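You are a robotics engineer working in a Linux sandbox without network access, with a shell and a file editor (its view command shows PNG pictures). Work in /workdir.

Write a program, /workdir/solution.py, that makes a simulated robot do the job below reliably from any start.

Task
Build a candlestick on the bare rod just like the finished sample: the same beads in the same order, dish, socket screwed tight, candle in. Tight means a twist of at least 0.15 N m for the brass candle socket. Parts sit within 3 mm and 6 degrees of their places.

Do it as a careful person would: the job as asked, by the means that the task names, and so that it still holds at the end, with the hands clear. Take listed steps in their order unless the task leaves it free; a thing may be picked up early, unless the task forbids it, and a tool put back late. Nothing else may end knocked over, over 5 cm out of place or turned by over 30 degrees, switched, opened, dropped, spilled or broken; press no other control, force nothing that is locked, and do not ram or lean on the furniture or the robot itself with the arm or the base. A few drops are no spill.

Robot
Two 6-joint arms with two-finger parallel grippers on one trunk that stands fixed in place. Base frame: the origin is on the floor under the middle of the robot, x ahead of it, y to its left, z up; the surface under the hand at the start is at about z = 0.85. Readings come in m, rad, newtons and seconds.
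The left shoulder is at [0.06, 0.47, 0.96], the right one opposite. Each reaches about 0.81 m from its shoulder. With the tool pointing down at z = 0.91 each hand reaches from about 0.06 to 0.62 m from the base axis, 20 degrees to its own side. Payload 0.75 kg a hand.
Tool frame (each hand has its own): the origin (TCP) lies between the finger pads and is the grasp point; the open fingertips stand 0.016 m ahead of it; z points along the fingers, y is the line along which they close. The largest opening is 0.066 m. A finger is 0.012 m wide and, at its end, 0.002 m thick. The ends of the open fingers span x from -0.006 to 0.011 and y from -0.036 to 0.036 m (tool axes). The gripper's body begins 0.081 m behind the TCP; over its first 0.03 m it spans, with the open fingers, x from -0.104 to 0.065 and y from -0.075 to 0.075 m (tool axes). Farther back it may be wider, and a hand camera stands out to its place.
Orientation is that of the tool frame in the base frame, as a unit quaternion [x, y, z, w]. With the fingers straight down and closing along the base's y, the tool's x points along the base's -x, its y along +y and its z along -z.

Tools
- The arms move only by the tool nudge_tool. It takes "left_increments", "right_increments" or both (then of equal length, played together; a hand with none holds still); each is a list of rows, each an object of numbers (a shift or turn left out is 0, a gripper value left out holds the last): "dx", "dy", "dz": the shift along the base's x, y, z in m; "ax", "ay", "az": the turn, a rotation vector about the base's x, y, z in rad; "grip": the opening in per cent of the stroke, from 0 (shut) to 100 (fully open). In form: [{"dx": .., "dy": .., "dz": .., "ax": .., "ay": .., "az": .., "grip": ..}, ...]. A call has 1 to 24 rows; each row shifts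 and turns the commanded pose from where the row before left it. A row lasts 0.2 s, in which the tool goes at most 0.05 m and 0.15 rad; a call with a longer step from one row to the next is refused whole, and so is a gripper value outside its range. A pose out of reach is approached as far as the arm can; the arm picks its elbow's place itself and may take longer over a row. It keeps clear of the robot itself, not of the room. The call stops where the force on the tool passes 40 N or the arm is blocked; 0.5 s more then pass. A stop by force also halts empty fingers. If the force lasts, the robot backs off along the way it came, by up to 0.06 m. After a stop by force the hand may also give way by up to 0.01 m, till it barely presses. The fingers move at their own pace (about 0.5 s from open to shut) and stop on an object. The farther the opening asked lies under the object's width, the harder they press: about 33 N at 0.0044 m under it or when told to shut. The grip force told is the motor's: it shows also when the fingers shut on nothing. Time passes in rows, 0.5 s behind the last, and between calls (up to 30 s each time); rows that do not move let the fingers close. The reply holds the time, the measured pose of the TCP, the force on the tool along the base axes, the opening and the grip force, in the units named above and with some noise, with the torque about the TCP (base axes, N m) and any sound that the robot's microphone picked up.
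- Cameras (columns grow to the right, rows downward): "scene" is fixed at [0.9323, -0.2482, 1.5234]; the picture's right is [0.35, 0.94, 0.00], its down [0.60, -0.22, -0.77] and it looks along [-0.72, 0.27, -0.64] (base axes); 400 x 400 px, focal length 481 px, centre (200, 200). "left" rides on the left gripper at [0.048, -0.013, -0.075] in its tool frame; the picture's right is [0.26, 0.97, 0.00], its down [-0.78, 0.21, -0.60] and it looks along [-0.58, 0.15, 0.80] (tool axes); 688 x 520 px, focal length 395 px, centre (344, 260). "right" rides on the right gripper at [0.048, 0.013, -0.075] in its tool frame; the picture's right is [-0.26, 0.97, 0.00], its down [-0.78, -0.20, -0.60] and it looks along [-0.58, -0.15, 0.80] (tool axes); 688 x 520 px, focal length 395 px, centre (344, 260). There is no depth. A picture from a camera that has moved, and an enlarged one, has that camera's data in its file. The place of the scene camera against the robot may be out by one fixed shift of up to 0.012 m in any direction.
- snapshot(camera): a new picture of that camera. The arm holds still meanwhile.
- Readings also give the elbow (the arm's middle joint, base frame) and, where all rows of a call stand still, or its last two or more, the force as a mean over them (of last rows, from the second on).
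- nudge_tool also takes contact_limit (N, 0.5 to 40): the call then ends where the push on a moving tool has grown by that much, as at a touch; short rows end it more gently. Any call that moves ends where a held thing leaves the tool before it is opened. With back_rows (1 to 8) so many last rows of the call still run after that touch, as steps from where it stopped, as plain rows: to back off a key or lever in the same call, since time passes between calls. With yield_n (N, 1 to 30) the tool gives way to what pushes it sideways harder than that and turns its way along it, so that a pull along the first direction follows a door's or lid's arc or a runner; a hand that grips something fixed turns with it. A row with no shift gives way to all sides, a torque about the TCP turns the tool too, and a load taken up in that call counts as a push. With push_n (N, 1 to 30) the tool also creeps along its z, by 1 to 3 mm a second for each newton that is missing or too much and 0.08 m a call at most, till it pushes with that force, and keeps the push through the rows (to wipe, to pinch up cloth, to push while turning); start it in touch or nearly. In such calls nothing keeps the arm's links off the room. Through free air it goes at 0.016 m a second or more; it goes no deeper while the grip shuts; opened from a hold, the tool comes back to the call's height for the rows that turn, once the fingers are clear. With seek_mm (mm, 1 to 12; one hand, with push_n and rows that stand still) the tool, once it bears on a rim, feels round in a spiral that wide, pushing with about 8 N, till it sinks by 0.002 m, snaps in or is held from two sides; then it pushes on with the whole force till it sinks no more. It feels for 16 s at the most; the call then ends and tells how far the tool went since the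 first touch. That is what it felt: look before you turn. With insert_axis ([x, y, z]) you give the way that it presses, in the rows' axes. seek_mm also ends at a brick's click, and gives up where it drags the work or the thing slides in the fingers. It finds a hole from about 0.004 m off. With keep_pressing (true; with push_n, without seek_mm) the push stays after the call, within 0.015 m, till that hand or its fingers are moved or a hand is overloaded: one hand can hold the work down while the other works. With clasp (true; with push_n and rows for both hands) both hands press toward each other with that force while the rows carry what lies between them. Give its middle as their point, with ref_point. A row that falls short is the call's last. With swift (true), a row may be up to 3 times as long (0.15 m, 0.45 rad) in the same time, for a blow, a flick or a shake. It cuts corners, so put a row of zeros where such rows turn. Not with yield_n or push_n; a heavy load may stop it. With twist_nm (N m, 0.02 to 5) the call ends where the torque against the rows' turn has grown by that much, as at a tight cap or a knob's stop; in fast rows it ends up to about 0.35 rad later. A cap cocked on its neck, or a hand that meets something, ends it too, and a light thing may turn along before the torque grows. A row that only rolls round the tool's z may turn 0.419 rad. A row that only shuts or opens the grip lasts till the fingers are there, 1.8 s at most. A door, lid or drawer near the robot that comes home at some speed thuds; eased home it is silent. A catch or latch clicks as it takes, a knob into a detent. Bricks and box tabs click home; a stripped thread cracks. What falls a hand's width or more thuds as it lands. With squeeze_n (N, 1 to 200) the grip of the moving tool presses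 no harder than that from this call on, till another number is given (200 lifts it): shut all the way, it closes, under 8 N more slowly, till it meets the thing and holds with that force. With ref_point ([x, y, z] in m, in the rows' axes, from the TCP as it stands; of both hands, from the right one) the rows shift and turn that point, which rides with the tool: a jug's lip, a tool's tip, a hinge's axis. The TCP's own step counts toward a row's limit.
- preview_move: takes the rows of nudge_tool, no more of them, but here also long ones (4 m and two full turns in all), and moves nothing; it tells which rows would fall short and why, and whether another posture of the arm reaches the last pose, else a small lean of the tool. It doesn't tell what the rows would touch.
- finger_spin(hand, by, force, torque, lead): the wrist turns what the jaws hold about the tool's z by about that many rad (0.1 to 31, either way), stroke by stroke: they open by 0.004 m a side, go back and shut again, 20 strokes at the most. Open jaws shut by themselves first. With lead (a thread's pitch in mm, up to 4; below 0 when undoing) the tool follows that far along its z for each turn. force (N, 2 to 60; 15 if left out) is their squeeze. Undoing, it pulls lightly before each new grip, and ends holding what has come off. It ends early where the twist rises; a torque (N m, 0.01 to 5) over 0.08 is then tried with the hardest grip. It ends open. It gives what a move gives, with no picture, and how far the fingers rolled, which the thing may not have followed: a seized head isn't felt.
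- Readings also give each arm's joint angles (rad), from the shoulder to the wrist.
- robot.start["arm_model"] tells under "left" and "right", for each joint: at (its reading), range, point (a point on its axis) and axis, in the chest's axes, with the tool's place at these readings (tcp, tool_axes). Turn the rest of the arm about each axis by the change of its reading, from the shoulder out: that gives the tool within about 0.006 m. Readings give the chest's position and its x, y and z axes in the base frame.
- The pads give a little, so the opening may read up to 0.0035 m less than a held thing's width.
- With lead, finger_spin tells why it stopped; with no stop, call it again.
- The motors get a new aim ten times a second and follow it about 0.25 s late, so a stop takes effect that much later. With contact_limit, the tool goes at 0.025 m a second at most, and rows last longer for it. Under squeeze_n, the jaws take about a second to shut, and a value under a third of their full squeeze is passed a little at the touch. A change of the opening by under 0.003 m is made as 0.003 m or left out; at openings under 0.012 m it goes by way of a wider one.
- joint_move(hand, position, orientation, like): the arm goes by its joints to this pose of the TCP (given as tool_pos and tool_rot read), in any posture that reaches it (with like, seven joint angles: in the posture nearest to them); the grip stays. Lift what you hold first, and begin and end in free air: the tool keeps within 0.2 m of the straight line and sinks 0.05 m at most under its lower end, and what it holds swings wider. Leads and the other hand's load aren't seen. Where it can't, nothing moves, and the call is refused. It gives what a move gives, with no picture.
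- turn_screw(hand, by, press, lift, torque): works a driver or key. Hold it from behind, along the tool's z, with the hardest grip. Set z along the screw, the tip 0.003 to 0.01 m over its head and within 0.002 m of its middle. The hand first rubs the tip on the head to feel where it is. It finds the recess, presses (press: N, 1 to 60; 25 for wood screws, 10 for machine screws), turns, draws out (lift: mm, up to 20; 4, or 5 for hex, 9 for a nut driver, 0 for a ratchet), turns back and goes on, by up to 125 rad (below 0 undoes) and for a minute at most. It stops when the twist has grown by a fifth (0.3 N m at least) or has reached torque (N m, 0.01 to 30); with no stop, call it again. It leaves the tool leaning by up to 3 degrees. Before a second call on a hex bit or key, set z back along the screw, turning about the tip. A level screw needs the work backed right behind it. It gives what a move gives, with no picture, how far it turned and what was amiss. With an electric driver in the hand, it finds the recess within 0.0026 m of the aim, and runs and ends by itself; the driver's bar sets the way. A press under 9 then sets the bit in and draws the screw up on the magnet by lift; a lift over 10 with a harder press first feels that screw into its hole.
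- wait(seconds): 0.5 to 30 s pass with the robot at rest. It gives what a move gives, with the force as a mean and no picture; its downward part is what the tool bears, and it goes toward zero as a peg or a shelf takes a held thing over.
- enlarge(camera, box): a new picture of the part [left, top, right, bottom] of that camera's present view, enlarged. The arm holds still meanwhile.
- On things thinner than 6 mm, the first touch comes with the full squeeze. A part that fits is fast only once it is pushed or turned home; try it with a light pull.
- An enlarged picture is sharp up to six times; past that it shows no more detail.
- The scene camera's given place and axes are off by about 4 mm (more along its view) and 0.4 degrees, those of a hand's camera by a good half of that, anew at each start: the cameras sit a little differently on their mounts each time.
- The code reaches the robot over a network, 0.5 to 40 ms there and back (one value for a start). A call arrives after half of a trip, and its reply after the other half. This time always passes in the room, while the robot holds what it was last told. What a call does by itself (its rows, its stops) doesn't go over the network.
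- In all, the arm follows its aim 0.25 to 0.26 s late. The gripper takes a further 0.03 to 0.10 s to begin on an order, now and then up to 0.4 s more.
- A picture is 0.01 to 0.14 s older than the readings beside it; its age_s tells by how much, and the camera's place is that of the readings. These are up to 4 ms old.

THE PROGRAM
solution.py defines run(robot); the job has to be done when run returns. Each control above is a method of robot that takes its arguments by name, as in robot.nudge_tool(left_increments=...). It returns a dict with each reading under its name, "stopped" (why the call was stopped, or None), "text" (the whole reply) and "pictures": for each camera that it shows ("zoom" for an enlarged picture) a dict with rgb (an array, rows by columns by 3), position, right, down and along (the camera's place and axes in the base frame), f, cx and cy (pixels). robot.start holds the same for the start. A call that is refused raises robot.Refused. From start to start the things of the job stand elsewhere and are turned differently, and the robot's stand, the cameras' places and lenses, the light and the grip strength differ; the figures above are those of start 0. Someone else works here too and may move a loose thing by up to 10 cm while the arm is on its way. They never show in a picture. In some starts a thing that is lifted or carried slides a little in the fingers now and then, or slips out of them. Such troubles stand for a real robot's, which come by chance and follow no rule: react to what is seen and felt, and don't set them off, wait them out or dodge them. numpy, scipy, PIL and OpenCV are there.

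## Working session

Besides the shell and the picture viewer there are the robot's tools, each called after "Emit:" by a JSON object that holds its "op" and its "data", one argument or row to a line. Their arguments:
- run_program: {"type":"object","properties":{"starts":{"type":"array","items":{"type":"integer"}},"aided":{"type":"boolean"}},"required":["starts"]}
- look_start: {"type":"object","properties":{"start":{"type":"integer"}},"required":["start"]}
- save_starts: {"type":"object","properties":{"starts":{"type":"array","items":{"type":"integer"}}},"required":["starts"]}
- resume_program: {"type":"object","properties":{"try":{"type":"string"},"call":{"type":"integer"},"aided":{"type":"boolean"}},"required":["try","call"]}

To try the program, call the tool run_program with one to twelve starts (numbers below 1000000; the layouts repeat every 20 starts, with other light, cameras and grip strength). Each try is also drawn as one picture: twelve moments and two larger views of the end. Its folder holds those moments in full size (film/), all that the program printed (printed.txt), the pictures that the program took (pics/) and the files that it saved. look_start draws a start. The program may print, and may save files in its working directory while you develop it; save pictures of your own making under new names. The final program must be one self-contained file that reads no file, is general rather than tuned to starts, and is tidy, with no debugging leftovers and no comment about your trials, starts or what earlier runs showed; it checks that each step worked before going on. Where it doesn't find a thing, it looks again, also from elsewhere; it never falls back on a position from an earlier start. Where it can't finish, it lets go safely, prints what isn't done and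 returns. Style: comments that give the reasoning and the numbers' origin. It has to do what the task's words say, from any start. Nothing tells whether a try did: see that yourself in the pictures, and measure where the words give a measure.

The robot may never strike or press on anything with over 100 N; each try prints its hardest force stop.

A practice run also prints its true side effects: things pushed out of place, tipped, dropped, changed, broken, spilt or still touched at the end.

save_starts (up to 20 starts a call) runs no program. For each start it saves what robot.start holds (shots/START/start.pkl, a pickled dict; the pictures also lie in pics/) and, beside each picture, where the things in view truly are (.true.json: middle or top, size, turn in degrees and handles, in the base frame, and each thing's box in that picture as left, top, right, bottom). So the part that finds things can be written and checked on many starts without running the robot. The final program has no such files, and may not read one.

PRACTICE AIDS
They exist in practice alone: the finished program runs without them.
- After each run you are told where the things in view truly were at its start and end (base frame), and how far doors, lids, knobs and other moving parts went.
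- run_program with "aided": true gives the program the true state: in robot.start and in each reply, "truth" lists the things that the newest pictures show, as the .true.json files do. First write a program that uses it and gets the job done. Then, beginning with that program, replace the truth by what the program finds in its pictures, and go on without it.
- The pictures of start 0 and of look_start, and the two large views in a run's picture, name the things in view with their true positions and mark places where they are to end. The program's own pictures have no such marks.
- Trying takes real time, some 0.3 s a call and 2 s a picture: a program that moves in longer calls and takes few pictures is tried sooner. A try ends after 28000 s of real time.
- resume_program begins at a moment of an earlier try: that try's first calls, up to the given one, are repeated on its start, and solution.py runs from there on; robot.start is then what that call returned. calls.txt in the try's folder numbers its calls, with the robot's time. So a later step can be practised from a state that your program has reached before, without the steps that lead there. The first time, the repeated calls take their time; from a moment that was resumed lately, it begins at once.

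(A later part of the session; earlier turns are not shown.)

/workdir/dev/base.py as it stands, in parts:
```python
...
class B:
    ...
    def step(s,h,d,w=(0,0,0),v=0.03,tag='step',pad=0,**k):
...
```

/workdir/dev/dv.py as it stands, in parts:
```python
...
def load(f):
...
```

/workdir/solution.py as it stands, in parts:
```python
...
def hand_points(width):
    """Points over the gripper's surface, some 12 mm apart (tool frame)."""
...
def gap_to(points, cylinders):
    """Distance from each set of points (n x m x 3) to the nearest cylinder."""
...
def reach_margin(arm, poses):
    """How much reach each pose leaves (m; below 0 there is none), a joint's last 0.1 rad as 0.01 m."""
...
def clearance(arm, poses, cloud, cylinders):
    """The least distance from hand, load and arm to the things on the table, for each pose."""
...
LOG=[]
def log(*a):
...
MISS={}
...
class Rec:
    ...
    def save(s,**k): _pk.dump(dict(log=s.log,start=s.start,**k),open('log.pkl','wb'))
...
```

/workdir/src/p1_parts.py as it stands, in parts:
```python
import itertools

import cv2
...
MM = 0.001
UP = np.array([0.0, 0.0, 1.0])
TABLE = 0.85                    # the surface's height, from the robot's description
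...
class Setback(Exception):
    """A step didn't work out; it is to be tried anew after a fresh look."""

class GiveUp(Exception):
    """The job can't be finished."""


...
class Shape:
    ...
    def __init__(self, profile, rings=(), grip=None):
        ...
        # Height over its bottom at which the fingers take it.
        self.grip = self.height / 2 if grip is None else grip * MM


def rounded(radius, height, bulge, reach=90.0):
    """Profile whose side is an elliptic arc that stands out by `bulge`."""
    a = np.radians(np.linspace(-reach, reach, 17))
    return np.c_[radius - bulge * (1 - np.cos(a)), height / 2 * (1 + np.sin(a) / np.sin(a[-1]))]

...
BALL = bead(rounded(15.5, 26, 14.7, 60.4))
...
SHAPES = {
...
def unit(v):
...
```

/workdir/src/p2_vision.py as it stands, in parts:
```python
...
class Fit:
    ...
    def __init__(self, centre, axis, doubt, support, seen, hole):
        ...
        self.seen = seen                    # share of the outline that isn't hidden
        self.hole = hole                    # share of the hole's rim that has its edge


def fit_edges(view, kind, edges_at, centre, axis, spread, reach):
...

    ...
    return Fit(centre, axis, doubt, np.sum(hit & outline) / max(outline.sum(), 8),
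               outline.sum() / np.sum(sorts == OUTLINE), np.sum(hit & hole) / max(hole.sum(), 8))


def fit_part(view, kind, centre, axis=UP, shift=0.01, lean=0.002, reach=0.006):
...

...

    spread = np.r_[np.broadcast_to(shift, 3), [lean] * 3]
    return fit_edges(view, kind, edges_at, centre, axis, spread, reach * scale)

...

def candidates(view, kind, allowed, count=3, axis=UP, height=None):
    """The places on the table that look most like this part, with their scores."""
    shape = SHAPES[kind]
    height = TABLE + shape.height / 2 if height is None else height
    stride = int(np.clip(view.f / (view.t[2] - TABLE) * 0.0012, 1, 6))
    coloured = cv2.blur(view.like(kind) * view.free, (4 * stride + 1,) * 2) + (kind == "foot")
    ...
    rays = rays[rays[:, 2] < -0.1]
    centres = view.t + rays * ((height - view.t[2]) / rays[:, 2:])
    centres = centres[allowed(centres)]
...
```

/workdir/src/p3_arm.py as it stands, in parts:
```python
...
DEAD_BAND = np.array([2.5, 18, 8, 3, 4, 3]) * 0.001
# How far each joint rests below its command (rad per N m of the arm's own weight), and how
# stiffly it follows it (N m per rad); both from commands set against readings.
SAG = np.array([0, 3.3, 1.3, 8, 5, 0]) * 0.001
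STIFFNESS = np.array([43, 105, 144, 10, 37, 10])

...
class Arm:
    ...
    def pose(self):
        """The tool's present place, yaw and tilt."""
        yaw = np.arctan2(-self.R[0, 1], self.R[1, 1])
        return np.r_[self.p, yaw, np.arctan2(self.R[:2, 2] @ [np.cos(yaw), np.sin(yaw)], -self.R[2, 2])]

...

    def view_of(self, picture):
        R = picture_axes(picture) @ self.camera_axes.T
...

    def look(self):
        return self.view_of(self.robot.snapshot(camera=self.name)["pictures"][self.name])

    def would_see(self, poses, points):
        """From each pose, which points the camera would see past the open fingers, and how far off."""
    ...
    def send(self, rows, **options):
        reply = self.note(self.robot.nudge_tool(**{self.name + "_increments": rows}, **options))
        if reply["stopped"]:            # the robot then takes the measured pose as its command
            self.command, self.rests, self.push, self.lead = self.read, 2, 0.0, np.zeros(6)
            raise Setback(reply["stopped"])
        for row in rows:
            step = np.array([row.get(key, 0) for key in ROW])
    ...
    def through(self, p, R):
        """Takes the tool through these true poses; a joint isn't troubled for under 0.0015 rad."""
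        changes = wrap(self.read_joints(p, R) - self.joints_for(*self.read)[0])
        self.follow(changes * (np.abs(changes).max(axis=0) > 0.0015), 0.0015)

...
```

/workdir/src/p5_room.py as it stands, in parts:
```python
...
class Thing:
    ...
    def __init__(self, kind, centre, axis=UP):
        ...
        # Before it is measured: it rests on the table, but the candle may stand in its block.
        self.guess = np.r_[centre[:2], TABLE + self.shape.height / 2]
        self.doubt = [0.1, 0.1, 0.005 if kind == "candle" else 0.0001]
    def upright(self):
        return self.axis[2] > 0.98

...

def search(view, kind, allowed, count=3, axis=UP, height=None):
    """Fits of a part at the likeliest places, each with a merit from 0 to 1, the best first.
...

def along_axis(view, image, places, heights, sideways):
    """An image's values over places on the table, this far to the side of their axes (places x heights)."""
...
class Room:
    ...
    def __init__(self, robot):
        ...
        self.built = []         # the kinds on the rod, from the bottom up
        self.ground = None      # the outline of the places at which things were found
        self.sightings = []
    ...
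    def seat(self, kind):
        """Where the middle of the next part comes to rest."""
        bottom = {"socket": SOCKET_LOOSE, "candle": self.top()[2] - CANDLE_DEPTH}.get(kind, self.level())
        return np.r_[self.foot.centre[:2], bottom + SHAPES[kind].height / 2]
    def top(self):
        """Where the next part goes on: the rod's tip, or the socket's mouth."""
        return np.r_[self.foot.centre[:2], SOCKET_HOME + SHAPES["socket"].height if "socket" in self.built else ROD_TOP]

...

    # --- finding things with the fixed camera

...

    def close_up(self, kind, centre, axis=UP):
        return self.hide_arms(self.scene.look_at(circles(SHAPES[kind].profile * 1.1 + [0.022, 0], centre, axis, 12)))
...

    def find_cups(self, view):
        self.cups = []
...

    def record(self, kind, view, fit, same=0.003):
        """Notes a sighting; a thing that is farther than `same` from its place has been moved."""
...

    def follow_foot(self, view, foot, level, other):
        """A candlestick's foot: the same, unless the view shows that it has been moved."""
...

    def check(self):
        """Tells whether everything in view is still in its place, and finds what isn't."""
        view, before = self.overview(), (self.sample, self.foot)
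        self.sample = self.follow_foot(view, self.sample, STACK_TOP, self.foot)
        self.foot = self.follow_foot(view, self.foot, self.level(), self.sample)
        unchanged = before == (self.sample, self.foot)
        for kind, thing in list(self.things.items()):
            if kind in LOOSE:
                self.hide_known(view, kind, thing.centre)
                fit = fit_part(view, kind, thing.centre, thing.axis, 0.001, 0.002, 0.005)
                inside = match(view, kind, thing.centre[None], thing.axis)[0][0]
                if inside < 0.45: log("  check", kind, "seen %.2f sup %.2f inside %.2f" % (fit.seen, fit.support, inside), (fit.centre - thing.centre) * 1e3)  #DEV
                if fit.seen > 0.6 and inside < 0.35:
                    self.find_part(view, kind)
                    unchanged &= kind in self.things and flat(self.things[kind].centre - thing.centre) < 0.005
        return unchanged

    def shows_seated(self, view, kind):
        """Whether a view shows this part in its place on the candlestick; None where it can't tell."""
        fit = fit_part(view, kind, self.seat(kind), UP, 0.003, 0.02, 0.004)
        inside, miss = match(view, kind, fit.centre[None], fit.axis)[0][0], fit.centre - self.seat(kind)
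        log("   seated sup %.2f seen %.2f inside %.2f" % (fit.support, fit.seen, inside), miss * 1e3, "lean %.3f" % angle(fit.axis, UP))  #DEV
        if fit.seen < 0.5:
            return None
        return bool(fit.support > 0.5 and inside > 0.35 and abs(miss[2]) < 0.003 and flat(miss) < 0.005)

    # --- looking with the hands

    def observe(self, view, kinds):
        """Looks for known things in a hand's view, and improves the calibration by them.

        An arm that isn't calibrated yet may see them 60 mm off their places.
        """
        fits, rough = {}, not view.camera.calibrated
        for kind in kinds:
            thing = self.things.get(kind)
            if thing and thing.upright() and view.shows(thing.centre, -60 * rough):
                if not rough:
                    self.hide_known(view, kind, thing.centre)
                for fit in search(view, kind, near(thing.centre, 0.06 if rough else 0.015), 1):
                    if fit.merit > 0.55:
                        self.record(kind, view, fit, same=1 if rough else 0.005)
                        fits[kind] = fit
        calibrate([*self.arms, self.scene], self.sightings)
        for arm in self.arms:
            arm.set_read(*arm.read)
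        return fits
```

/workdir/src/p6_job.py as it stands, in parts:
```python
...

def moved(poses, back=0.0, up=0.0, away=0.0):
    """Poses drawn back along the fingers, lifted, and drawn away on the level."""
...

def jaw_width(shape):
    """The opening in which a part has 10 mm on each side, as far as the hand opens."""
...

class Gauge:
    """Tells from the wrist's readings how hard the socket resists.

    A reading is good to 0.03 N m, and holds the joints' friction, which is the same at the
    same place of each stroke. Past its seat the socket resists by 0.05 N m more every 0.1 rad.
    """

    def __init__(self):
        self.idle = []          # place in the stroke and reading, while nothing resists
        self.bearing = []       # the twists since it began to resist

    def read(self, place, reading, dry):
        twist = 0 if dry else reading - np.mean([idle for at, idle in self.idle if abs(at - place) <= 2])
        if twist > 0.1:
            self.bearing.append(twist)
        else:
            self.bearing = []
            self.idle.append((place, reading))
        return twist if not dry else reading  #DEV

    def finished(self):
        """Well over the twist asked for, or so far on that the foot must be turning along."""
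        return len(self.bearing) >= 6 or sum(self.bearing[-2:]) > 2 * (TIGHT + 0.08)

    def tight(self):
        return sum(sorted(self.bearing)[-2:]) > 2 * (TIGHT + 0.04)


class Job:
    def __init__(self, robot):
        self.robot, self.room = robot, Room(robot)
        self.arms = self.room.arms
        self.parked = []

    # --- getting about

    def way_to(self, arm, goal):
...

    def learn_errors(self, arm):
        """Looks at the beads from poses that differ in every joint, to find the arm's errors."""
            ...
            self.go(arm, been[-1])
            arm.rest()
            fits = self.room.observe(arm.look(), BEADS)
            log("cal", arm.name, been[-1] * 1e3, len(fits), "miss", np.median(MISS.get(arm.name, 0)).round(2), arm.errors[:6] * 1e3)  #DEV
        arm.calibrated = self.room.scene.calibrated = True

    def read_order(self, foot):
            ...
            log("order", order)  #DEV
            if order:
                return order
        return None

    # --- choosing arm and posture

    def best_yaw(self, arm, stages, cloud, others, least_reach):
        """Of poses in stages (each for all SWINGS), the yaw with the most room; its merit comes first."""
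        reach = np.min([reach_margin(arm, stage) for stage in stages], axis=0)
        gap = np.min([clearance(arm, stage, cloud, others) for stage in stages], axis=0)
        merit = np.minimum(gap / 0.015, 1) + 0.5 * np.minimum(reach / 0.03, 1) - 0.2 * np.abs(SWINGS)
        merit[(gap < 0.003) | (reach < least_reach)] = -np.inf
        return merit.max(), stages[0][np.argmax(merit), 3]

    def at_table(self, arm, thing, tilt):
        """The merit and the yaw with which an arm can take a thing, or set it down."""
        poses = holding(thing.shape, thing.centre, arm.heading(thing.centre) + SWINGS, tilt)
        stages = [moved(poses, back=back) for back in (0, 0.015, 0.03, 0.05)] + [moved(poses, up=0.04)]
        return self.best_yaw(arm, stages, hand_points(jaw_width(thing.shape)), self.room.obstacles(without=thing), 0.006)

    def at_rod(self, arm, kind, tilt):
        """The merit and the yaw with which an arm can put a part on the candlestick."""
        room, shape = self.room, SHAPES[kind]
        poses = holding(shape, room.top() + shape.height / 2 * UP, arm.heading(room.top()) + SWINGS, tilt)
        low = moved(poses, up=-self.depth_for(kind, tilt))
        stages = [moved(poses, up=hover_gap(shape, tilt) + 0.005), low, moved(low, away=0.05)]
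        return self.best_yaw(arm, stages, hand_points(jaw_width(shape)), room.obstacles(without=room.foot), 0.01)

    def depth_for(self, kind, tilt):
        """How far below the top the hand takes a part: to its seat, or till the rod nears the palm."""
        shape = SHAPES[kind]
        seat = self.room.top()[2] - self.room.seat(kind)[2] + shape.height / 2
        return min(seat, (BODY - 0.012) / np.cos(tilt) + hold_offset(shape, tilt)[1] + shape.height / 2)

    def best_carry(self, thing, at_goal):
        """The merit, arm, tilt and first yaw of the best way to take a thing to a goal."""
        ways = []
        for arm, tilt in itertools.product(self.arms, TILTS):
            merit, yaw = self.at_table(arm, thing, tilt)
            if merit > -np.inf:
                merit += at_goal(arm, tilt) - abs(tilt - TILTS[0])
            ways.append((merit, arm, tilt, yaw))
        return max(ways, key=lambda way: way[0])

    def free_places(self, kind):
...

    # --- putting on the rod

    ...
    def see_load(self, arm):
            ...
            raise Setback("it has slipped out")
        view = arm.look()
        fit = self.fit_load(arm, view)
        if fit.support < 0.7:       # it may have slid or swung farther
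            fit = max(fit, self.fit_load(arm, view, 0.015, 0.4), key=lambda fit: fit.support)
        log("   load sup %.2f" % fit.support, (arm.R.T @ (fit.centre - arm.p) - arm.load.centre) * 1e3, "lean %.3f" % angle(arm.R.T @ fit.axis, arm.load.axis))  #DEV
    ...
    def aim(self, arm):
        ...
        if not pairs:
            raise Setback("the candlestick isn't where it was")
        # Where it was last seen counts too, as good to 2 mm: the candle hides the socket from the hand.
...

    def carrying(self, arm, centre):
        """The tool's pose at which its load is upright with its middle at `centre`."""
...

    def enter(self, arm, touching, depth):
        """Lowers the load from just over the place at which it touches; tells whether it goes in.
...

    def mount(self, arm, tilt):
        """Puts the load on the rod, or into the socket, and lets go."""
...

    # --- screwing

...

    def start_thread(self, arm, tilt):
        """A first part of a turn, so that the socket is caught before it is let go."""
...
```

```bash
cd /workdir; cp -r src /tmp/src_022; python3 - <<'E'
def edit(p,*pairs):
    s=open(p).read()
    for a,b in pairs:
        assert s.count(a)==1,(p,a,s.count(a))
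        s=s.replace(a,b)
    open(p,'w').write(s)
def between(p,a,b,new):
    s=open(p).read(); i=s.index(a); j=s.index(b,i) if b else len(s)
    open(p,'w').write(s[:i]+new+s[j:])

edit('src/p1_parts.py',
('import itertools\n','import contextlib\nimport itertools\n'),
('''class GiveUp(Exception):''','''class Lost(Setback):
    """The candlestick isn't where it was last seen."""


class GiveUp(Exception):'''),
('''        self.grip = self.height / 2 if grip is None else grip * MM
''','''        self.grip = self.height / 2 if grip is None else grip * MM
        self.reversible = np.allclose(self.profile[::-1] * [1, -1], self.profile)

    def rest(self, axis):
        """The height of its middle when it lies on the table with this axis."""
        return TABLE + np.max(self.profile @ [flat(axis), -axis[2]])
'''))

edit('src/p2_vision.py',
('spread = np.r_[np.broadcast_to(shift, 3), [lean] * 3]','spread = np.r_[np.broadcast_to(shift, 3), np.broadcast_to(lean, 3)]'),
('def candidates(view, kind, allowed, count=3, axis=UP, height=None):','def candidates(view, kind, allowed, count=3, axis=UP):'),
('''    height = TABLE + shape.height / 2 if height is None else height
''',''),
('((height - view.t[2]) / rays[:, 2:])','((shape.rest(axis) - view.t[2]) / rays[:, 2:])'),
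('''share of the hole's rim that has its edge''','''share of the hole's rim that has its edge (1 if hidden)'''),
('np.sum(hit & hole) / max(hole.sum(), 8))','1 - np.sum(~hit & hole) / max(hole.sum(), 8))'))

edit('src/p3_arm.py',
('''# How far each joint rests below its command (rad per N m of the arm's own weight), and how
# stiffly it follows it (N m per rad); both from commands set against readings.''',
'''# How far each joint rests below its command (rad per N m of the arm's own weight), and how
# stiffly it presses (N m per rad); both from commands set against readings.'''),
('np.array([43, 105, 144, 10, 37, 10])','np.array([70, 165, 240, 18, 58, 12])'),
('''        yaw = np.arctan2(-self.R[0, 1], self.R[1, 1])
''','''        yaw = self.facing(self.p, np.arctan2(-self.R[0, 1], self.R[1, 1]))
'''),
('''    def view_of(self, picture):''','''    def facing(self, place, yaw):
        """The same yaw, counted so that the wrist is turned by under half a turn."""
        return self.heading(place) + wrap(yaw - self.heading(place))

    def grip_tilt(self):
        """The tilt at which the load is upright."""
        return np.arctan2(-self.load.axis[0], -self.load.axis[2])

    def view_of(self, picture):'''),
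('''    def look(self):
        return self.view_of(''','''    def look(self):
        """A picture, once the arm has come to rest: pictures are a little older than readings."""
        self.rest()
        return self.view_of('''),
('''        reply = self.note(self.robot.nudge_tool(**{self.name + "_increments": rows}, **options))
''','''        try:
            reply = self.note(self.robot.nudge_tool(**{self.name + "_increments": rows}, **options))
        except self.robot.Refused as refusal:
            raise Setback(str(refusal))
'''),
('''        changes = wrap(self.read_joints(p, R) - self.joints_for(*self.read)[0])
''','''        q = np.unwrap(np.vstack([self.joints_for(*self.read)[0], self.read_joints(p, R)]), axis=0)
        changes = q[1:] - q[0]
'''))

p='src/p5_room.py'
between(p,'def search(view','def along_axis','''def toppled_axes(shape):
    """Ways in which a part may lie after a fall, 30 degrees apart. Flat parts drop on a face."""
    leans = (np.pi / 2, 1.1, 0.65) if shape is BALL else (np.pi / 2,) if shape.height > shape.radius else ()
    return [np.r_[np.sin(lean) * np.cos(a), np.sin(lean) * np.sin(a), np.cos(lean)]
            for lean in leans for a in np.arange(12) * np.pi / 6]


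def search(view, kind, allowed, count=3, axis=UP):
    """Fits of a part at the likeliest places, each with a merit from 0 to 1, the best first.

    With a calibrated camera the part has to rest on the table, which tests its size.
    """
    fits, shape = [], SHAPES[kind]
    lean = 0.004 if axis is UP else 0.25 if shape is BALL else (0.01, 0.01, 0.25)
    raised = kind == "candle" and axis is UP        # it may stand in its block
    for centre, _ in candidates(view, kind, allowed, count, axis):
        if view.camera.calibrated:
            fit = fit_part(view, kind, centre, axis, (0.02, 0.02, 0.005 if raised else 0.0015), lean, 0.003 if axis is UP else 0.006)
        else:
            fit = fit_part(view, kind, centre, axis, 0.02, 0.04, 0.006)
        inside, outside, _ = np.ravel(match(view, kind, fit.centre[None], fit.axis))
        fit.merit = fit.support * min(1, fit.seen / 0.5) * np.clip(1.5 * inside - 0.6 * outside * (kind not in GREY), 0, 1)
        if shape is BALL:               # its outline hardly tells which way up it is
            fit.merit *= 0.75 + 0.25 * fit.hole
        # Its direction is known far better than its distance, which the table's height gives.
        if not (view.camera.calibrated and raised):
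            fit.centre = view.t + (fit.centre - view.t) * (centre[2] - view.t[2]) / (fit.centre[2] - view.t[2])
        if axis is UP:
            fit.axis = UP
        fits.append(fit)
    return sorted(fits, key=lambda fit: -fit.merit)


''')
edit(p,
('''        self.guess = np.r_[centre[:2], TABLE + self.shape.height / 2]''','''        self.guess = np.r_[centre[:2], self.shape.rest(axis)]'''),
('''        return self.axis[2] > 0.98''','''        return self.axis is UP'''),
('''        self.ground = None      #''','''        self.socket_level = SOCKET_LOOSE    # the height of the socket's bottom on the rod
        self.ground = None      #'''),
('''bottom = {"socket": SOCKET_LOOSE, "candle"''','''bottom = {"socket": self.socket_level, "candle"'''),
('''SOCKET_HOME + SHAPES["socket"].height if "socket" in self.built''','''self.socket_level + SHAPES["socket"].height if "socket" in self.built'''),
('''    # --- finding things with the fixed camera''','''    # --- finding things'''))
between(p,'    def close_up(self','    def find_cups','''    def close_up(self, view, centre, radius, height):
        """The fixed camera's view enlarged about a place; a hand's view is near enough as it is."""
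        if view.camera is not self.scene:
            view.clear()
            return view
        return self.hide_arms(self.scene.look_at(column(*centre[:2], radius + 0.022, centre[2] + 0.55 * height, centre[2] - 0.55 * height)))

    def find_foot(self, view, level, other=None, area=in_work_area):
        """The foot whose beads reach up to `level`, leaving out the other foot, or None."""
        def allowed(places):
            return area(places) & (True if other is None else ~near(other.centre, 0.09)(places))

        view.clear()
        for centre, _ in likely_feet(view, level, allowed):
            close = self.close_up(view, centre, 0.057, SHAPES["foot"].height)
            close.block(column(*centre[:2], 0.02 if level > FOOT_TOP else ROD_RADIUS, ROD_TOP, FOOT_TOP))
            fits = search(close, "foot", near(centre, 0.035), 2)
            if fits: log("  find foot", fits[0].centre * 1e3, "merit %.2f" % fits[0].merit)  #DEV
            if fits and fits[0].merit > 0.3:
                return Thing("foot", fits[0].centre)
        return None

    def find_part(self, view, kind, fallen=False):
        """Tries the likeliest places of a view in close-ups; tells whether the part is found."""
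        self.things.pop(kind, None)
        shape, best, least = SHAPES[kind], None, 0.35 if view.camera is self.scene else 0.5
        axes = toppled_axes(shape) if fallen else []
        self.hide_known(view, kind)
        places = [place for axis in [UP] + axes[:6] for place in candidates(view, kind, in_work_area, 3, axis)]
        for centre, _ in places and peaks(*map(np.array, zip(*places)), 1.5 * shape.radius, 0, 3):
            close = self.hide_known(self.close_up(view, centre, 0.05 if axes else 1.1 * shape.radius, shape.height), kind, centre)
            for axis in [UP] + axes:
                for fit in search(close, kind, near(centre, 0.05 if axes else 0.02), 1, axis):
                    log("  find", kind, fit.centre * 1e3, fit.axis * 100, "merit %.2f" % fit.merit)  #DEV
                    merit = fit.merit if axis is UP else 1.5 * fit.merit - 0.55     # with so many guesses, some suit by chance
                    if merit > least:
                        best, least = (close, fit), merit
                if axis is UP and least > 0.85:
                    break
            if least > 0.8:
                break
        if best:
            self.record(kind, *best)
        return bool(best)

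''')
between(p,'    def record(self','    def follow_foot','''    def record(self, kind, view, fit):
        """Notes a sighting. A thing has been moved if it lies 3 mm and half a degree off that line of sight."""
        thing = self.things.get(kind)
        if thing and view.camera.calibrated:
            way = thing.centre - view.t
            if np.linalg.norm(np.cross(way, unit(fit.centre - view.t))) > 0.003 + 0.009 * np.linalg.norm(way):
                thing = None
        if thing is None:
            thing = self.things[kind] = Thing(kind, fit.centre, fit.axis)
        if not thing.upright():
            thing.centre, thing.axis = fit.centre, fit.axis
        elif fit.support > 0.6 and fit.seen > 0.55:
            self.sightings.append(Sighting(view, thing, fit))

    def survey(self):
        """Finds whatever isn't yet measured well, the things with the plainest colours first."""
        view, measured = self.overview(), {sighting.thing for sighting in self.sightings}
        self.find_cups(view)
        for kind in LOOSE:
            if self.things.get(kind) not in measured:
                self.find_part(view, kind)
        for centre, score in candidates(self.hide_known(view, "block"), "block", in_work_area, 1):
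            self.things["block"] = Thing("block", centre)
        self.ground = cv2.convexHull(np.float32([thing.centre[:2] for thing in [*self.things.values(), self.foot, self.sample]]))

''')
between(p,'    def check(self)','    # --- looking with the hands','''    def check(self):
        """Finds anew what has left its place; returns how far the farthest thing has gone."""
        view, before = self.overview(), (self.sample, self.foot)
        self.sample = self.follow_foot(view, self.sample, STACK_TOP, self.foot)
        self.foot = self.follow_foot(view, self.foot, self.level(), self.sample)
        moves = [flat(now.centre - then.centre) for now, then in zip((self.sample, self.foot), before)]
        for kind, thing in list(self.things.items()):
            if kind in LOOSE:
                self.hide_known(view, kind, thing.centre)
                fit = fit_part(view, kind, thing.centre, thing.axis, 0.001, 0.002, 0.005)
                inside = match(view, kind, thing.centre[None], thing.axis)[0][0]
                if inside < 0.35 and fit.seen > 0.3: log("  check", kind, "seen %.2f sup %.2f inside %.2f" % (fit.seen, fit.support, inside), (fit.centre - thing.centre) * 1e3)  #DEV
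                if fit.seen > 0.6 and inside < 0.35:
                    found = self.find_part(view, kind, fallen=not thing.upright())
                    moves.append(flat(self.things[kind].centre - thing.centre) if found else np.inf)
        return max(moves)

    def shows_seated(self, view, kind):
        """Whether a view shows this part in its place on the candlestick."""
        shape, seat = SHAPES[kind], self.seat(kind)
        view = self.close_up(view, seat, shape.radius, shape.height)
        fit = fit_part(view, kind, seat, UP, 0.003, 0.02, 0.004)
        inside, miss = match(view, kind, fit.centre[None], fit.axis)[0][0], fit.centre - seat
        log("   seated sup %.2f seen %.2f inside %.2f" % (fit.support, fit.seen, inside), miss * 1e3, "lean %.3f" % angle(fit.axis, UP))  #DEV
        return fit.seen > 0.5 and fit.support > 0.5 and inside > 0.35 and abs(miss[2]) < 0.003 and flat(miss) < 0.006

''')
edit(p,
('if thing and thing.upright() and view.shows','if thing and view.shows'),
('0.06 if rough else 0.015), 1):','0.06 if rough else 0.015), 1, thing.axis):'),
('self.record(kind, view, fit, same=1 if rough else 0.005)','self.record(kind, view, fit)'))

p='src/p6_job.py'
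between(p,'TILTS = ','BODY = ','''# A grip is named by the hand's tilt when the part is upright. The first suits best; more tilt
# reaches farther. A toppled part needs the hand nearly level, or has to be turned round first.
GRIPS = (0.6, 0.45, 0.3, 0.7, 0.8)
TOPPLED_GRIPS = (1.1, 1.25, 1.4, 1.55, 1.9, 2.2, -1.0, -1.3)
TIGHT = 0.15                    # N m, as the task asks
# Pressing keeps the foot from turning along, but uses up the fingers' hold, which is some 20 N.
RUNNING_PRESS, TIGHTENING_PRESS = 3, 6
''')
edit(p,('''def moved(poses, back''','''def grasps(arm, thing, grip):
    """The poses in which an arm could take a thing off the table with this grip."""
    if thing.upright():
        return holding(thing.shape, thing.centre, arm.heading(thing.centre) + SWINGS, grip)
    poses = []
    for axis, sense in itertools.product([thing.axis, -thing.axis][:1 + thing.shape.reversible], (1, -1)):
        yaw, tilt = arm.facing(thing.centre, np.arctan2(sense * axis[1], sense * axis[0])), grip - sense * angle(axis, UP)
        middle = thing.centre + (thing.shape.grip - thing.shape.height / 2) * axis
        poses.append(np.r_[middle - tool_axes(yaw, tilt) @ [0.004, 0, TIP - 0.007], yaw, tilt])    # 7 mm past its axis
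    return np.array(poses)


def moved(poses, back'''))
between(p,'class Gauge:','class Job:','''class Gauge:
    """Tells from the wrist's readings how hard the socket resists.

    A reading is good to 0.03 N m, and holds the joints' friction, which is the same at the
    same place of each stroke.
    """

    def __init__(self):
        self.idle = []          # place in the stroke and reading, while nothing resists
        self.twists = []        # of the present stroke
        self.most = 0.0
        self.strained = 0       # the steps for which it has resisted

    def read(self, place, reading, dry):
        twist = 0.0 if dry else reading - np.mean([idle for at, idle in self.idle if abs(at - place) <= 2])
        if twist < 0.06:
            self.idle.append((place, reading))
        self.twists.append(twist)
        self.most = max(self.most, self.twist())
        self.strained += self.bears()

    def bears(self):
        return sum(self.twists[-2:]) > 2 * 0.1

    def twist(self):
        """The mean of the last three readings, or of the last two less their greater noise."""
        return max(sum(self.twists[-3:]) / 3, sum(self.twists[-2:]) / 2 - 0.025)

    def tight(self):
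        """Over the twist asked for by three times the noise of that mean."""
        return self.twist() > TIGHT + 0.055


''')
edit(p,
('''        self.parked = []

''','''        self.parked = []
        self.doubts = []        # what has been done, but couldn't be confirmed

'''),
('''            arm.rest()
            fits = self.room.observe(arm.look(), BEADS)''','''            fits = self.room.observe(arm.look(), BEADS)'''),
('''            if order:
                return order
        return None
''','''            if order:
                return order
        raise Setback("the order of the beads can't be read")
'''),
('''    def learn_errors(self, arm):''','''    # --- looking

    def views(self):
        """Views of the table, ever more troublesome: the fixed camera's, then the hands' from above."""
        yield self.room.overview()
        for arm in self.arms:
            self.park(arm)
        yield self.room.overview()
        unseen = grid(np.arange(0.2, 0.65, 0.03), np.arange(-0.55, 0.56, 0.03), [TABLE])
        for arm, swing in itertools.product(self.arms, (0, 0.7, -0.7)):
            poses = self.free_poses(arm, SAMPLE_TOP + 0.035, swing, 0.15)
            if len(poses):
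                seen, distance = arm.would_see(poses, unseen)
                best = np.argmax(np.sum(seen / distance, axis=1))
                unseen = unseen[~seen[best] | (distance[best] > 0.4)]
                self.go(arm, poses[best])
                yield arm.look()

    def find_foot(self, level, other):
        for view in self.views():
            foot = self.room.find_foot(view, level, other)
            if foot:
                return foot
        raise GiveUp("a candlestick can't be found")

    def survey(self):
        self.room.sample = self.find_foot(STACK_TOP, None)
        self.room.foot = self.find_foot(FOOT_TOP, self.room.sample)
        self.room.survey()

    def locate(self, kind):
        """Finds where a part has got to: True on the candlestick, False on the table."""
        if any(self.room.shows_seated(arm.look(), kind) for arm in self.arms if arm not in self.parked):
            return True
        for view in self.views():
            if self.room.shows_seated(view, kind):
                return True
            if self.room.find_part(view, kind, fallen=True):
                return False
        raise GiveUp("the %s can't be found" % name_of(kind))

    def learn_errors(self, arm):'''))
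between(p,'    # --- choosing arm and posture','    # --- putting on the rod','''    # --- choosing arm and posture

    def best_pose(self, arm, stages, cloud, others, least_reach):
        """Of some moves, each given by its stages, the merit and first pose of that with the most room."""
        reach = np.min([reach_margin(arm, stage) for stage in stages], axis=0)
        gap = np.min([clearance(arm, stage, cloud, others) for stage in stages], axis=0)
        merit = np.minimum(gap / 0.015, 1) + 0.5 * np.minimum(reach / 0.03, 1) - 0.2 * np.abs(stages[0][:, 3] - arm.heading(stages[0]))
        merit[(gap < 0.003) | (reach < least_reach)] = -np.inf
        return merit.max(), stages[0][np.argmax(merit)]

    def at_table(self, arm, thing, grip):
        """The merit and the pose with which an arm can take a thing, or set it down."""
        poses = grasps(arm, thing, grip)
        poses = poses[(poses[:, 4] > -0.5) & (poses[:, 4] < 0.85)]      # else the gripper's body nears the table
        if not len(poses):
            return -np.inf, None
        stages = [moved(poses, back=back) for back in (0, 0.015, 0.03, 0.05)] + [moved(poses, up=0.04)]
        return self.best_pose(arm, stages, hand_points(jaw_width(thing.shape)), self.room.obstacles(without=thing), 0.006)

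    def at_rod(self, arm, kind, grip):
        """The merit and the pose from which an arm can put a part on the candlestick."""
        room, shape = self.room, SHAPES[kind]
        if not -0.1 < grip < 1.7:
            return -np.inf, None
        poses = holding(shape, room.top() + shape.height / 2 * UP, arm.heading(room.top()) + SWINGS, grip)
        low = moved(poses, up=-self.depth_for(kind, grip))
        stages = [moved(poses, up=hover_gap(shape, grip) + 0.005), low, moved(low, away=0.05)]
        return self.best_pose(arm, stages, hand_points(jaw_width(shape)), room.obstacles(without=room.foot), 0.01)

    def depth_for(self, kind, grip):
        """How far below the top the hand takes a part: to its seat, or till the rod nears the palm."""
        shape = SHAPES[kind]
        seat = self.room.top()[2] - self.room.seat(kind)[2] + shape.height / 2
        # A level hand has the rod beside its palm, but its camera hangs toward the table.
        palm = (BODY - 0.012) / np.cos(grip) if grip < 0.9 else 0.05
        return min(seat, palm + hold_offset(shape, grip)[1] + shape.height / 2)

    def best_carry(self, thing, at_goal):
        """The merit, arm, grip and first pose of the best way to take a thing to a goal."""
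        ways = []
        for arm, grip in itertools.product(self.arms, GRIPS if thing.upright() else GRIPS + TOPPLED_GRIPS):
            merit, pose = self.at_table(arm, thing, grip)
            if merit > -np.inf:
                merit += at_goal(arm, grip) - abs(grip - GRIPS[0])
            ways.append((merit, arm, grip, pose))
        return max(ways, key=lambda way: way[0])

    def free_places(self, kind, upright):
        """Where a part could be put down: between the places at which things have stood, central ones first."""
        shape = SHAPES[kind]
        places = grid(np.arange(0.2, 0.6, 0.025), np.arange(-0.4, 0.4, 0.025), [TABLE + 0.005])
        places = places[[cv2.pointPolygonTest(self.room.ground, tuple(place[:2]), True) > 0.005 for place in places]]
        room_needed = 0.025 + (shape.radius if upright else np.hypot(*shape.profile.T).max())
        places = places[gap_to(places[:, None], self.room.obstacles(without=self.room.things.get(kind))) > room_needed]
        return [Thing(kind, np.r_[x, y, shape.rest(axis)], axis) for x, y, _ in sorted(places, key=lambda p: abs(p[1]) + 0.5 * p[0])
                for axis in ([UP] if upright else toppled_axes(shape)[:12:2])]

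    def relay(self, kind):
        """Puts a part where an arm that reaches the candlestick can take it."""
        thing = self.room.things.pop(kind)
        at_rod = {(arm, grip): self.at_rod(arm, kind, grip)[0] for arm in self.arms for grip in GRIPS + TOPPLED_GRIPS}
        options = []
        for place in self.free_places(kind, thing.upright()):
            second = self.best_carry(place, lambda *way: at_rod[way])[0]
            if second > -np.inf:
                first = self.best_carry(thing, lambda arm, grip: self.at_table(arm, place, grip)[0])
                options += [(first[0] + second, place, first)] * (first[0] > -np.inf)
            if len(options) == 12:
                break
        self.room.things[kind] = thing
        if not options:
            raise GiveUp("no hand can bring the %s to the rod" % name_of(kind))
        _, place, (_, arm, grip, pose) = max(options, key=lambda option: option[0])
        log("relay", kind, place.centre * 1e3)  #DEV
        self.pick_up(arm, kind, grip, pose)
        self.set_down(arm, place, self.at_table(arm, place, grip)[1])

    # --- picking up and setting down

    def reach_to(self, arm, pose, near):
        """Moves straight to a pose, and makes sure that nothing has held the hand back."""
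        arm.straight(*place_and_axes(pose), step=0.008)
        arm.settle(*place_and_axes(pose), near=near, height=near)
        if np.linalg.norm(arm.p - pose[:3]) > near + 0.003:
            raise Setback("something is in the hand's way")

    def pick_up(self, arm, kind, grip, planned):
        thing, shape = self.room.things[kind], SHAPES[kind]
        self.go(arm, moved(planned, back=0.05))
        fits = self.room.observe(arm.look(), LOOSE)
        log("pick", kind, arm.name, "yaw %.2f tilt %.2f" % tuple(planned[3:]), thing.centre * 1e3, kind in fits and ((fits[kind].centre - thing.centre) * 1e3, round(fits[kind].merit, 2)), len(fits), "miss", np.median(MISS[arm.name]).round(2))  #DEV
        if kind not in fits:
            del self.room.things[kind]
        if self.room.things.get(kind) is not thing:
            raise Setback("it isn't where it was")
        if self.room.check() > 0.008 or self.room.things.get(kind) is not thing:
            raise Setback("things have been moved")
        arm.grip(jaw_width(shape))
        goal = min(grasps(arm, thing, grip), key=lambda pose: np.abs(pose - planned)[3:].sum())
        for back, near in ((0.03, 0.002), (0.006, 0.0015), (0, 0.001)):
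            self.reach_to(arm, moved(goal, back=back), near)
        arm.grip(0, squeeze_n=15)
        arm.rest()
        log("   width %.1f" % (arm.width * 1e3), "of %.1f" % (shape.radius * 2e3), (arm.p - goal[:3]) * 1e3)  #DEV
        del self.room.things[kind]
        if not holds(arm, shape):
            raise Setback("the fingers missed it")
        arm.load = Thing(kind, arm.R.T @ (thing.centre - arm.p) * [1, 0, 1], tool_axes(0, grip).T @ UP)
        arm.straight(arm.p + 0.04 * UP, step=0.01)

    def fetch(self, kind):
        """Takes a part from the table; returns the arm that holds it."""
        for _ in range(2):
            merit, arm, grip, pose = self.best_carry(self.room.things[kind], lambda arm, grip: self.at_rod(arm, kind, grip)[0])
            if merit > -np.inf:
                self.pick_up(arm, kind, grip, pose)
                return arm
            self.relay(kind)
        raise Setback("it is out of reach")

    def set_down(self, arm, place, pose):
        self.go(arm, moved(pose, up=0.04))
        with contextlib.suppress(Setback):      # if it can't be seen, it is as it was taken
            self.see_load(arm)
        axis = place.axis * np.sign(place.axis @ arm.R @ arm.load.axis)
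        for gap in (0.015, 0.004):
            self.carry(arm, place.centre + gap * UP, axis, near=0.002)
        arm.sink(arm.p[2] - self.carrying(arm, place.centre, axis)[0][2] + 0.001)
        self.room.things[place.kind] = Thing(place.kind, np.r_[(arm.p + arm.R @ arm.load.centre)[:2], place.centre[2]], place.axis)
        self.let_go(arm, back=0.05)

    def put_away(self, arm):
        """Sets the load down wherever there is most room for it."""
        grip = arm.grip_tilt()
        options = [(*self.at_table(arm, place, grip), place) for place in self.free_places(arm.load.kind, -0.5 < grip < 0.85)]
        merit, pose, place = max(options, key=lambda option: option[0], default=(-np.inf, None, None))
        if merit == -np.inf:
            raise Setback("there is no room to put it down")
        self.set_down(arm, place, pose)

    def let_go(self, arm, **retreat):
        arm.grip(jaw_width(arm.load.shape))
        arm.load = None
        arm.straight(*place_and_axes(moved(arm.pose(), **retreat)), step=0.01)

''')
edit(p,
('''        arm.rest()
        if not holds(arm, arm.load.shape):
            raise Setback("it has slipped out")
        view = arm.look()
''','''        view = arm.look()
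        if not holds(arm, arm.load.shape):
            raise Setback("it has slipped out")
'''),
('''raise Setback("the candlestick isn't where it was")''','''raise Lost("the candlestick isn't where it was")'''),
('''def jaw_width(shape):''','''def name_of(kind):
    return kind + " bead" if kind in BEADS else kind


def jaw_width(shape):'''))
between(p,'    def carrying(self','    def enter(self','''    def carrying(self, arm, centre, axis=UP):
        """The tool's pose at which its load has this middle and axis."""
        R = turn(np.cross(arm.R @ arm.load.axis, axis)) @ arm.R
        return centre - R @ arm.load.centre, R

    def carry(self, arm, centre, axis=UP, near=None):
        """Brings the load's middle straight to a place; returns how far it stays above."""
        p, R = self.carrying(arm, centre, axis)
        arm.straight(p, R, step=0.004)
        if near:
            arm.settle(p, R, near=near, height=near)
        if not holds(arm, arm.load.shape):
            raise Setback("it has slipped out")
        return arm.p[2] - p[2]

''')
between(p,'    def mount(self','    # --- screwing','''    def lower(self, arm, touching, last):
        """Takes a load that has gone in down to the depth `last`, or till it sticks; returns its depth."""
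        for depth in np.linspace(0.005, last, int((last - 0.005) / 0.018) + 2)[1:]:
            lag = self.carry(arm, touching - depth * UP)
            log("   depth %.0f lag %.1f" % (depth * 1e3, lag * 1e3), arm.force)  #DEV
            if lag > 0.008:
                break
        return depth - lag

    def mount(self, arm):
        """Puts the load on the rod, or into the socket, and lets go."""
        room, shape, kind, grip = self.room, arm.load.shape, arm.load.kind, arm.grip_tilt()
        half, gap = shape.height / 2 * UP, hover_gap(shape, grip) * UP
        merit, pose = self.at_rod(arm, kind, grip)
        if merit == -np.inf:
            self.put_away(arm)
            raise Setback("this hand doesn't reach the rod")
        self.go(arm, pose)
        # If two tries fail, the cameras err: it feels about, first along their line of sight.
        for aside in ((0, 0), (0, 0), (1, 0), (-1, 0), (0, 1), (0, -1)):
            self.carry(arm, room.top() + half + gap, near=0.003)
            touching = self.aim(arm) + half + about(2, pose[3]) @ np.r_[aside, 0] * 0.0025
            if self.enter(arm, touching, 0.0025 if kind == "socket" else 0.003):
                break
        else:
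            raise Setback("it doesn't go on")
        # It would have sunk just as well if the candlestick had been taken from under it.
        if flat(room.follow_foot(room.overview(), room.foot, room.level(), room.sample).centre - room.foot.centre) > 0.008:
            raise Lost("the candlestick has been moved")
        if kind == "socket":
            self.start_thread(arm, touching)
        elif self.lower(arm, touching, self.depth_for(kind, grip) - 0.002) < 0.005:
            raise Setback("it sticks")
        if kind == "candle":
            arm.sink(0.004)
            arm.press(7)
            log("   candle", (arm.p + arm.R @ arm.load.centre - touching) * 1e3, arm.force)  #DEV
            arm.press(0)
        self.let_go(arm, away=0.05)

''')
between(p,'    def start_thread(self',None,'''    def start_thread(self, arm, touching):
        """A first part of a turn, so that the socket is caught before it is let go."""
        centre = arm.p + arm.R @ arm.load.centre
        angle = arm.pose()[3] - arm.heading(centre) - self.swing_range(arm, centre, arm.pose()[4])[1]
        plan = self.stroke(arm, centre, max(angle, 0.1))
        arm.press(RUNNING_PRESS)
        arm.follow(plan[1:] - plan[0], 0.003)
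        depth = touching[2] - self.see_load(arm)[1].centre[2]       # it may have slid in the fingers instead
        log("   socket depth %.1f" % (depth * 1e3), "turned %.1f" % angle, arm.force)  #DEV
        arm.press(0)
        if depth < 0.002:
            raise Setback("the thread doesn't take")
        self.room.socket_level = SOCKET_LOOSE

    def see_socket(self, arm, guess):
        view = arm.look()
        fit = max((fit_part(view, "socket", guess, UP, (off, off, off / 2), 0.006, 1.5 * off) for off in (0.003, 0.008)),
                  key=lambda fit: fit.support)
        log("  socket sup %.2f seen %.2f" % (fit.support, fit.seen), (fit.centre - guess) * 1e3, fit.centre * 1e3)  #DEV
        if fit.support < 0.55:
            raise Lost("the socket isn't where it was")
        self.room.foot.centre[:2] = fit.centre[:2]
        self.room.socket_level = np.clip(fit.centre[2] - SHAPES["socket"].height / 2, SOCKET_HOME, SOCKET_LOOSE)
        return fit.centre

    def turn_socket(self, arm, centre, angle, gauge, dry):
        """One stroke, in steps, till the socket is tight or the fingers slide down it."""
        plan, at, height = self.stroke(arm, centre, angle), 0, arm.p[2]
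        gauge.twists = []
        row = []  #DEV
        while at < len(plan) - 1 and not gauge.tight():
            force = 0 if dry else TIGHTENING_PRESS if gauge.strained else RUNNING_PRESS
            if force != arm.push:
                arm.press(force)
            to = min(at + (2 if gauge.strained else 3), len(plan) - 1)
            arm.follow(plan[at + 1:to + 1] - plan[at], 0.003)
            at = to
            gauge.read(at, arm.twist, dry)
            row.append((100 * (arm.twist if dry else gauge.twists[-1]), arm.force[2], self.robot.truth.get("foot", {}).get("tilt", -1)))  #DEV
            if gauge.bears(): self.st("  bears %.3f" % gauge.twists[-1], arm, centre, arm.pose()[4])  #DEV
            if not dry and arm.p[2] < height - 0.005:
                break
        log("  twist/Fz/tilt", " | ".join(" ".join("%.0f" % x for x in c) for c in zip(*row)))  #DEV
        self.st("  end", arm, centre, arm.pose()[4])  #DEV

    def screw(self):
        """Runs the socket down stroke by stroke, till it has resisted hard enough in two of them."""
        shape, centre = SHAPES["socket"], self.room.seat("socket")
        postures = [(arm, tilt, self.swing_range(arm, centre, tilt)) for arm in self.arms for tilt in np.arange(0, 0.8, 0.15)]
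        arm, tilt, (first, last) = max(postures, key=lambda posture: np.ptp(posture[2]) - 1.5 * posture[1])
        log("screw", arm.name, "tilt %.2f" % tilt, "%.1f %.1f" % (first, last))  #DEV
        if first - last < 0.4:
            raise GiveUp("no hand can turn the socket")
        retreat = {"away": 0.04} if tilt > 0.4 else {"back": 0.04}
        self.go(arm, moved(at_socket(centre, arm.heading(centre), tilt), **retreat))
        arm.grip(jaw_width(shape))
        centre = self.see_socket(arm, centre)
        self.reach_to(arm, at_socket(centre, arm.heading(centre), tilt), 0.002)

        gauge, proofs = Gauge(), 0
        self.go_round(arm, centre, tilt, first)
        self.turn_socket(arm, centre, first - last, gauge, dry=True)    # open fingers show the joints' own friction
        for _ in range(int(60 / (first - last))):       # six turns are 38 rad; the rest is for slip
            self.go_round(arm, centre, tilt, first)
            centre = self.see_socket(arm, centre)
            arm.settle(*place_and_axes(at_socket(centre, arm.heading(centre) + first, tilt)), near=0.001, height=0.0015)
            arm.grip(0, squeeze_n=200)
            if not holds(arm, shape):
                raise Setback("the fingers missed the socket")
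            in_hand = arm.R.T @ (centre - arm.p)
            self.turn_socket(arm, centre, first - last, gauge, dry=False)
            centre = np.r_[(arm.p + arm.R @ in_hand)[:2], centre[2]]
            arm.press(0)
            arm.grip(jaw_width(shape))
            proofs += gauge.tight()
            # Even a soft seat is tight after 4 rad; beyond that the foot or the fingers are slipping.
            if proofs == 2 or gauge.strained > 30:
                break
        self.see_socket(arm, centre)
        arm.straight(*place_and_axes(moved(arm.pose(), **retreat)), step=0.01)
        log("SCREWED proofs %d most %.3f strained %d level %.1f" % (proofs, gauge.most, gauge.strained, (self.room.socket_level - SOCKET_HOME) * 1e3))  #DEV
        if self.room.socket_level > SOCKET_HOME + 0.0018:
            raise Setback("the socket doesn't go down")
        self.room.socket_level = SOCKET_HOME
        if gauge.most < TIGHT + 0.03:
            self.doubts.append("the socket may not be tight: it took only %.2f N m" % gauge.most)

    # --- the steps, and what to do when one fails

    def holder(self):
        return next((arm for arm in self.arms if arm.load), None)

    def back_off(self, arm):
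        """Gets a hand clear from wherever a setback has left it."""
        arm.rest()
        if arm.push:
            arm.press(0)
        at_rod = flat(arm.p - self.room.foot.centre) < 0.035 if self.room.foot else False
        if arm.load and holds(arm, arm.load.shape):
            lowest = np.min((arm.p + arm.load.points() @ arm.R.T)[:, 2])
            lift = (self.room.top()[2] if at_rod else TABLE + 0.02) + 0.015 - lowest
            if lift > 0:
                arm.straight(arm.p + lift * UP, step=0.005)
            return
        arm.load = None
        arm.grip(min(OPEN, arm.width + 0.02) if arm.width > 0.005 else 0.04)
        if at_rod or arm.p[2] < TABLE + 0.05:
            level = at_rod and (arm.pose()[4] > 0.4 or arm.p[2] < ROD_TOP)
            arm.straight(*place_and_axes(moved(arm.pose(), **{"away" if level else "back": 0.05})), step=0.01)

    def clear_hands(self):
        for arm in self.arms:
            for _ in range(3 * (arm not in self.parked)):
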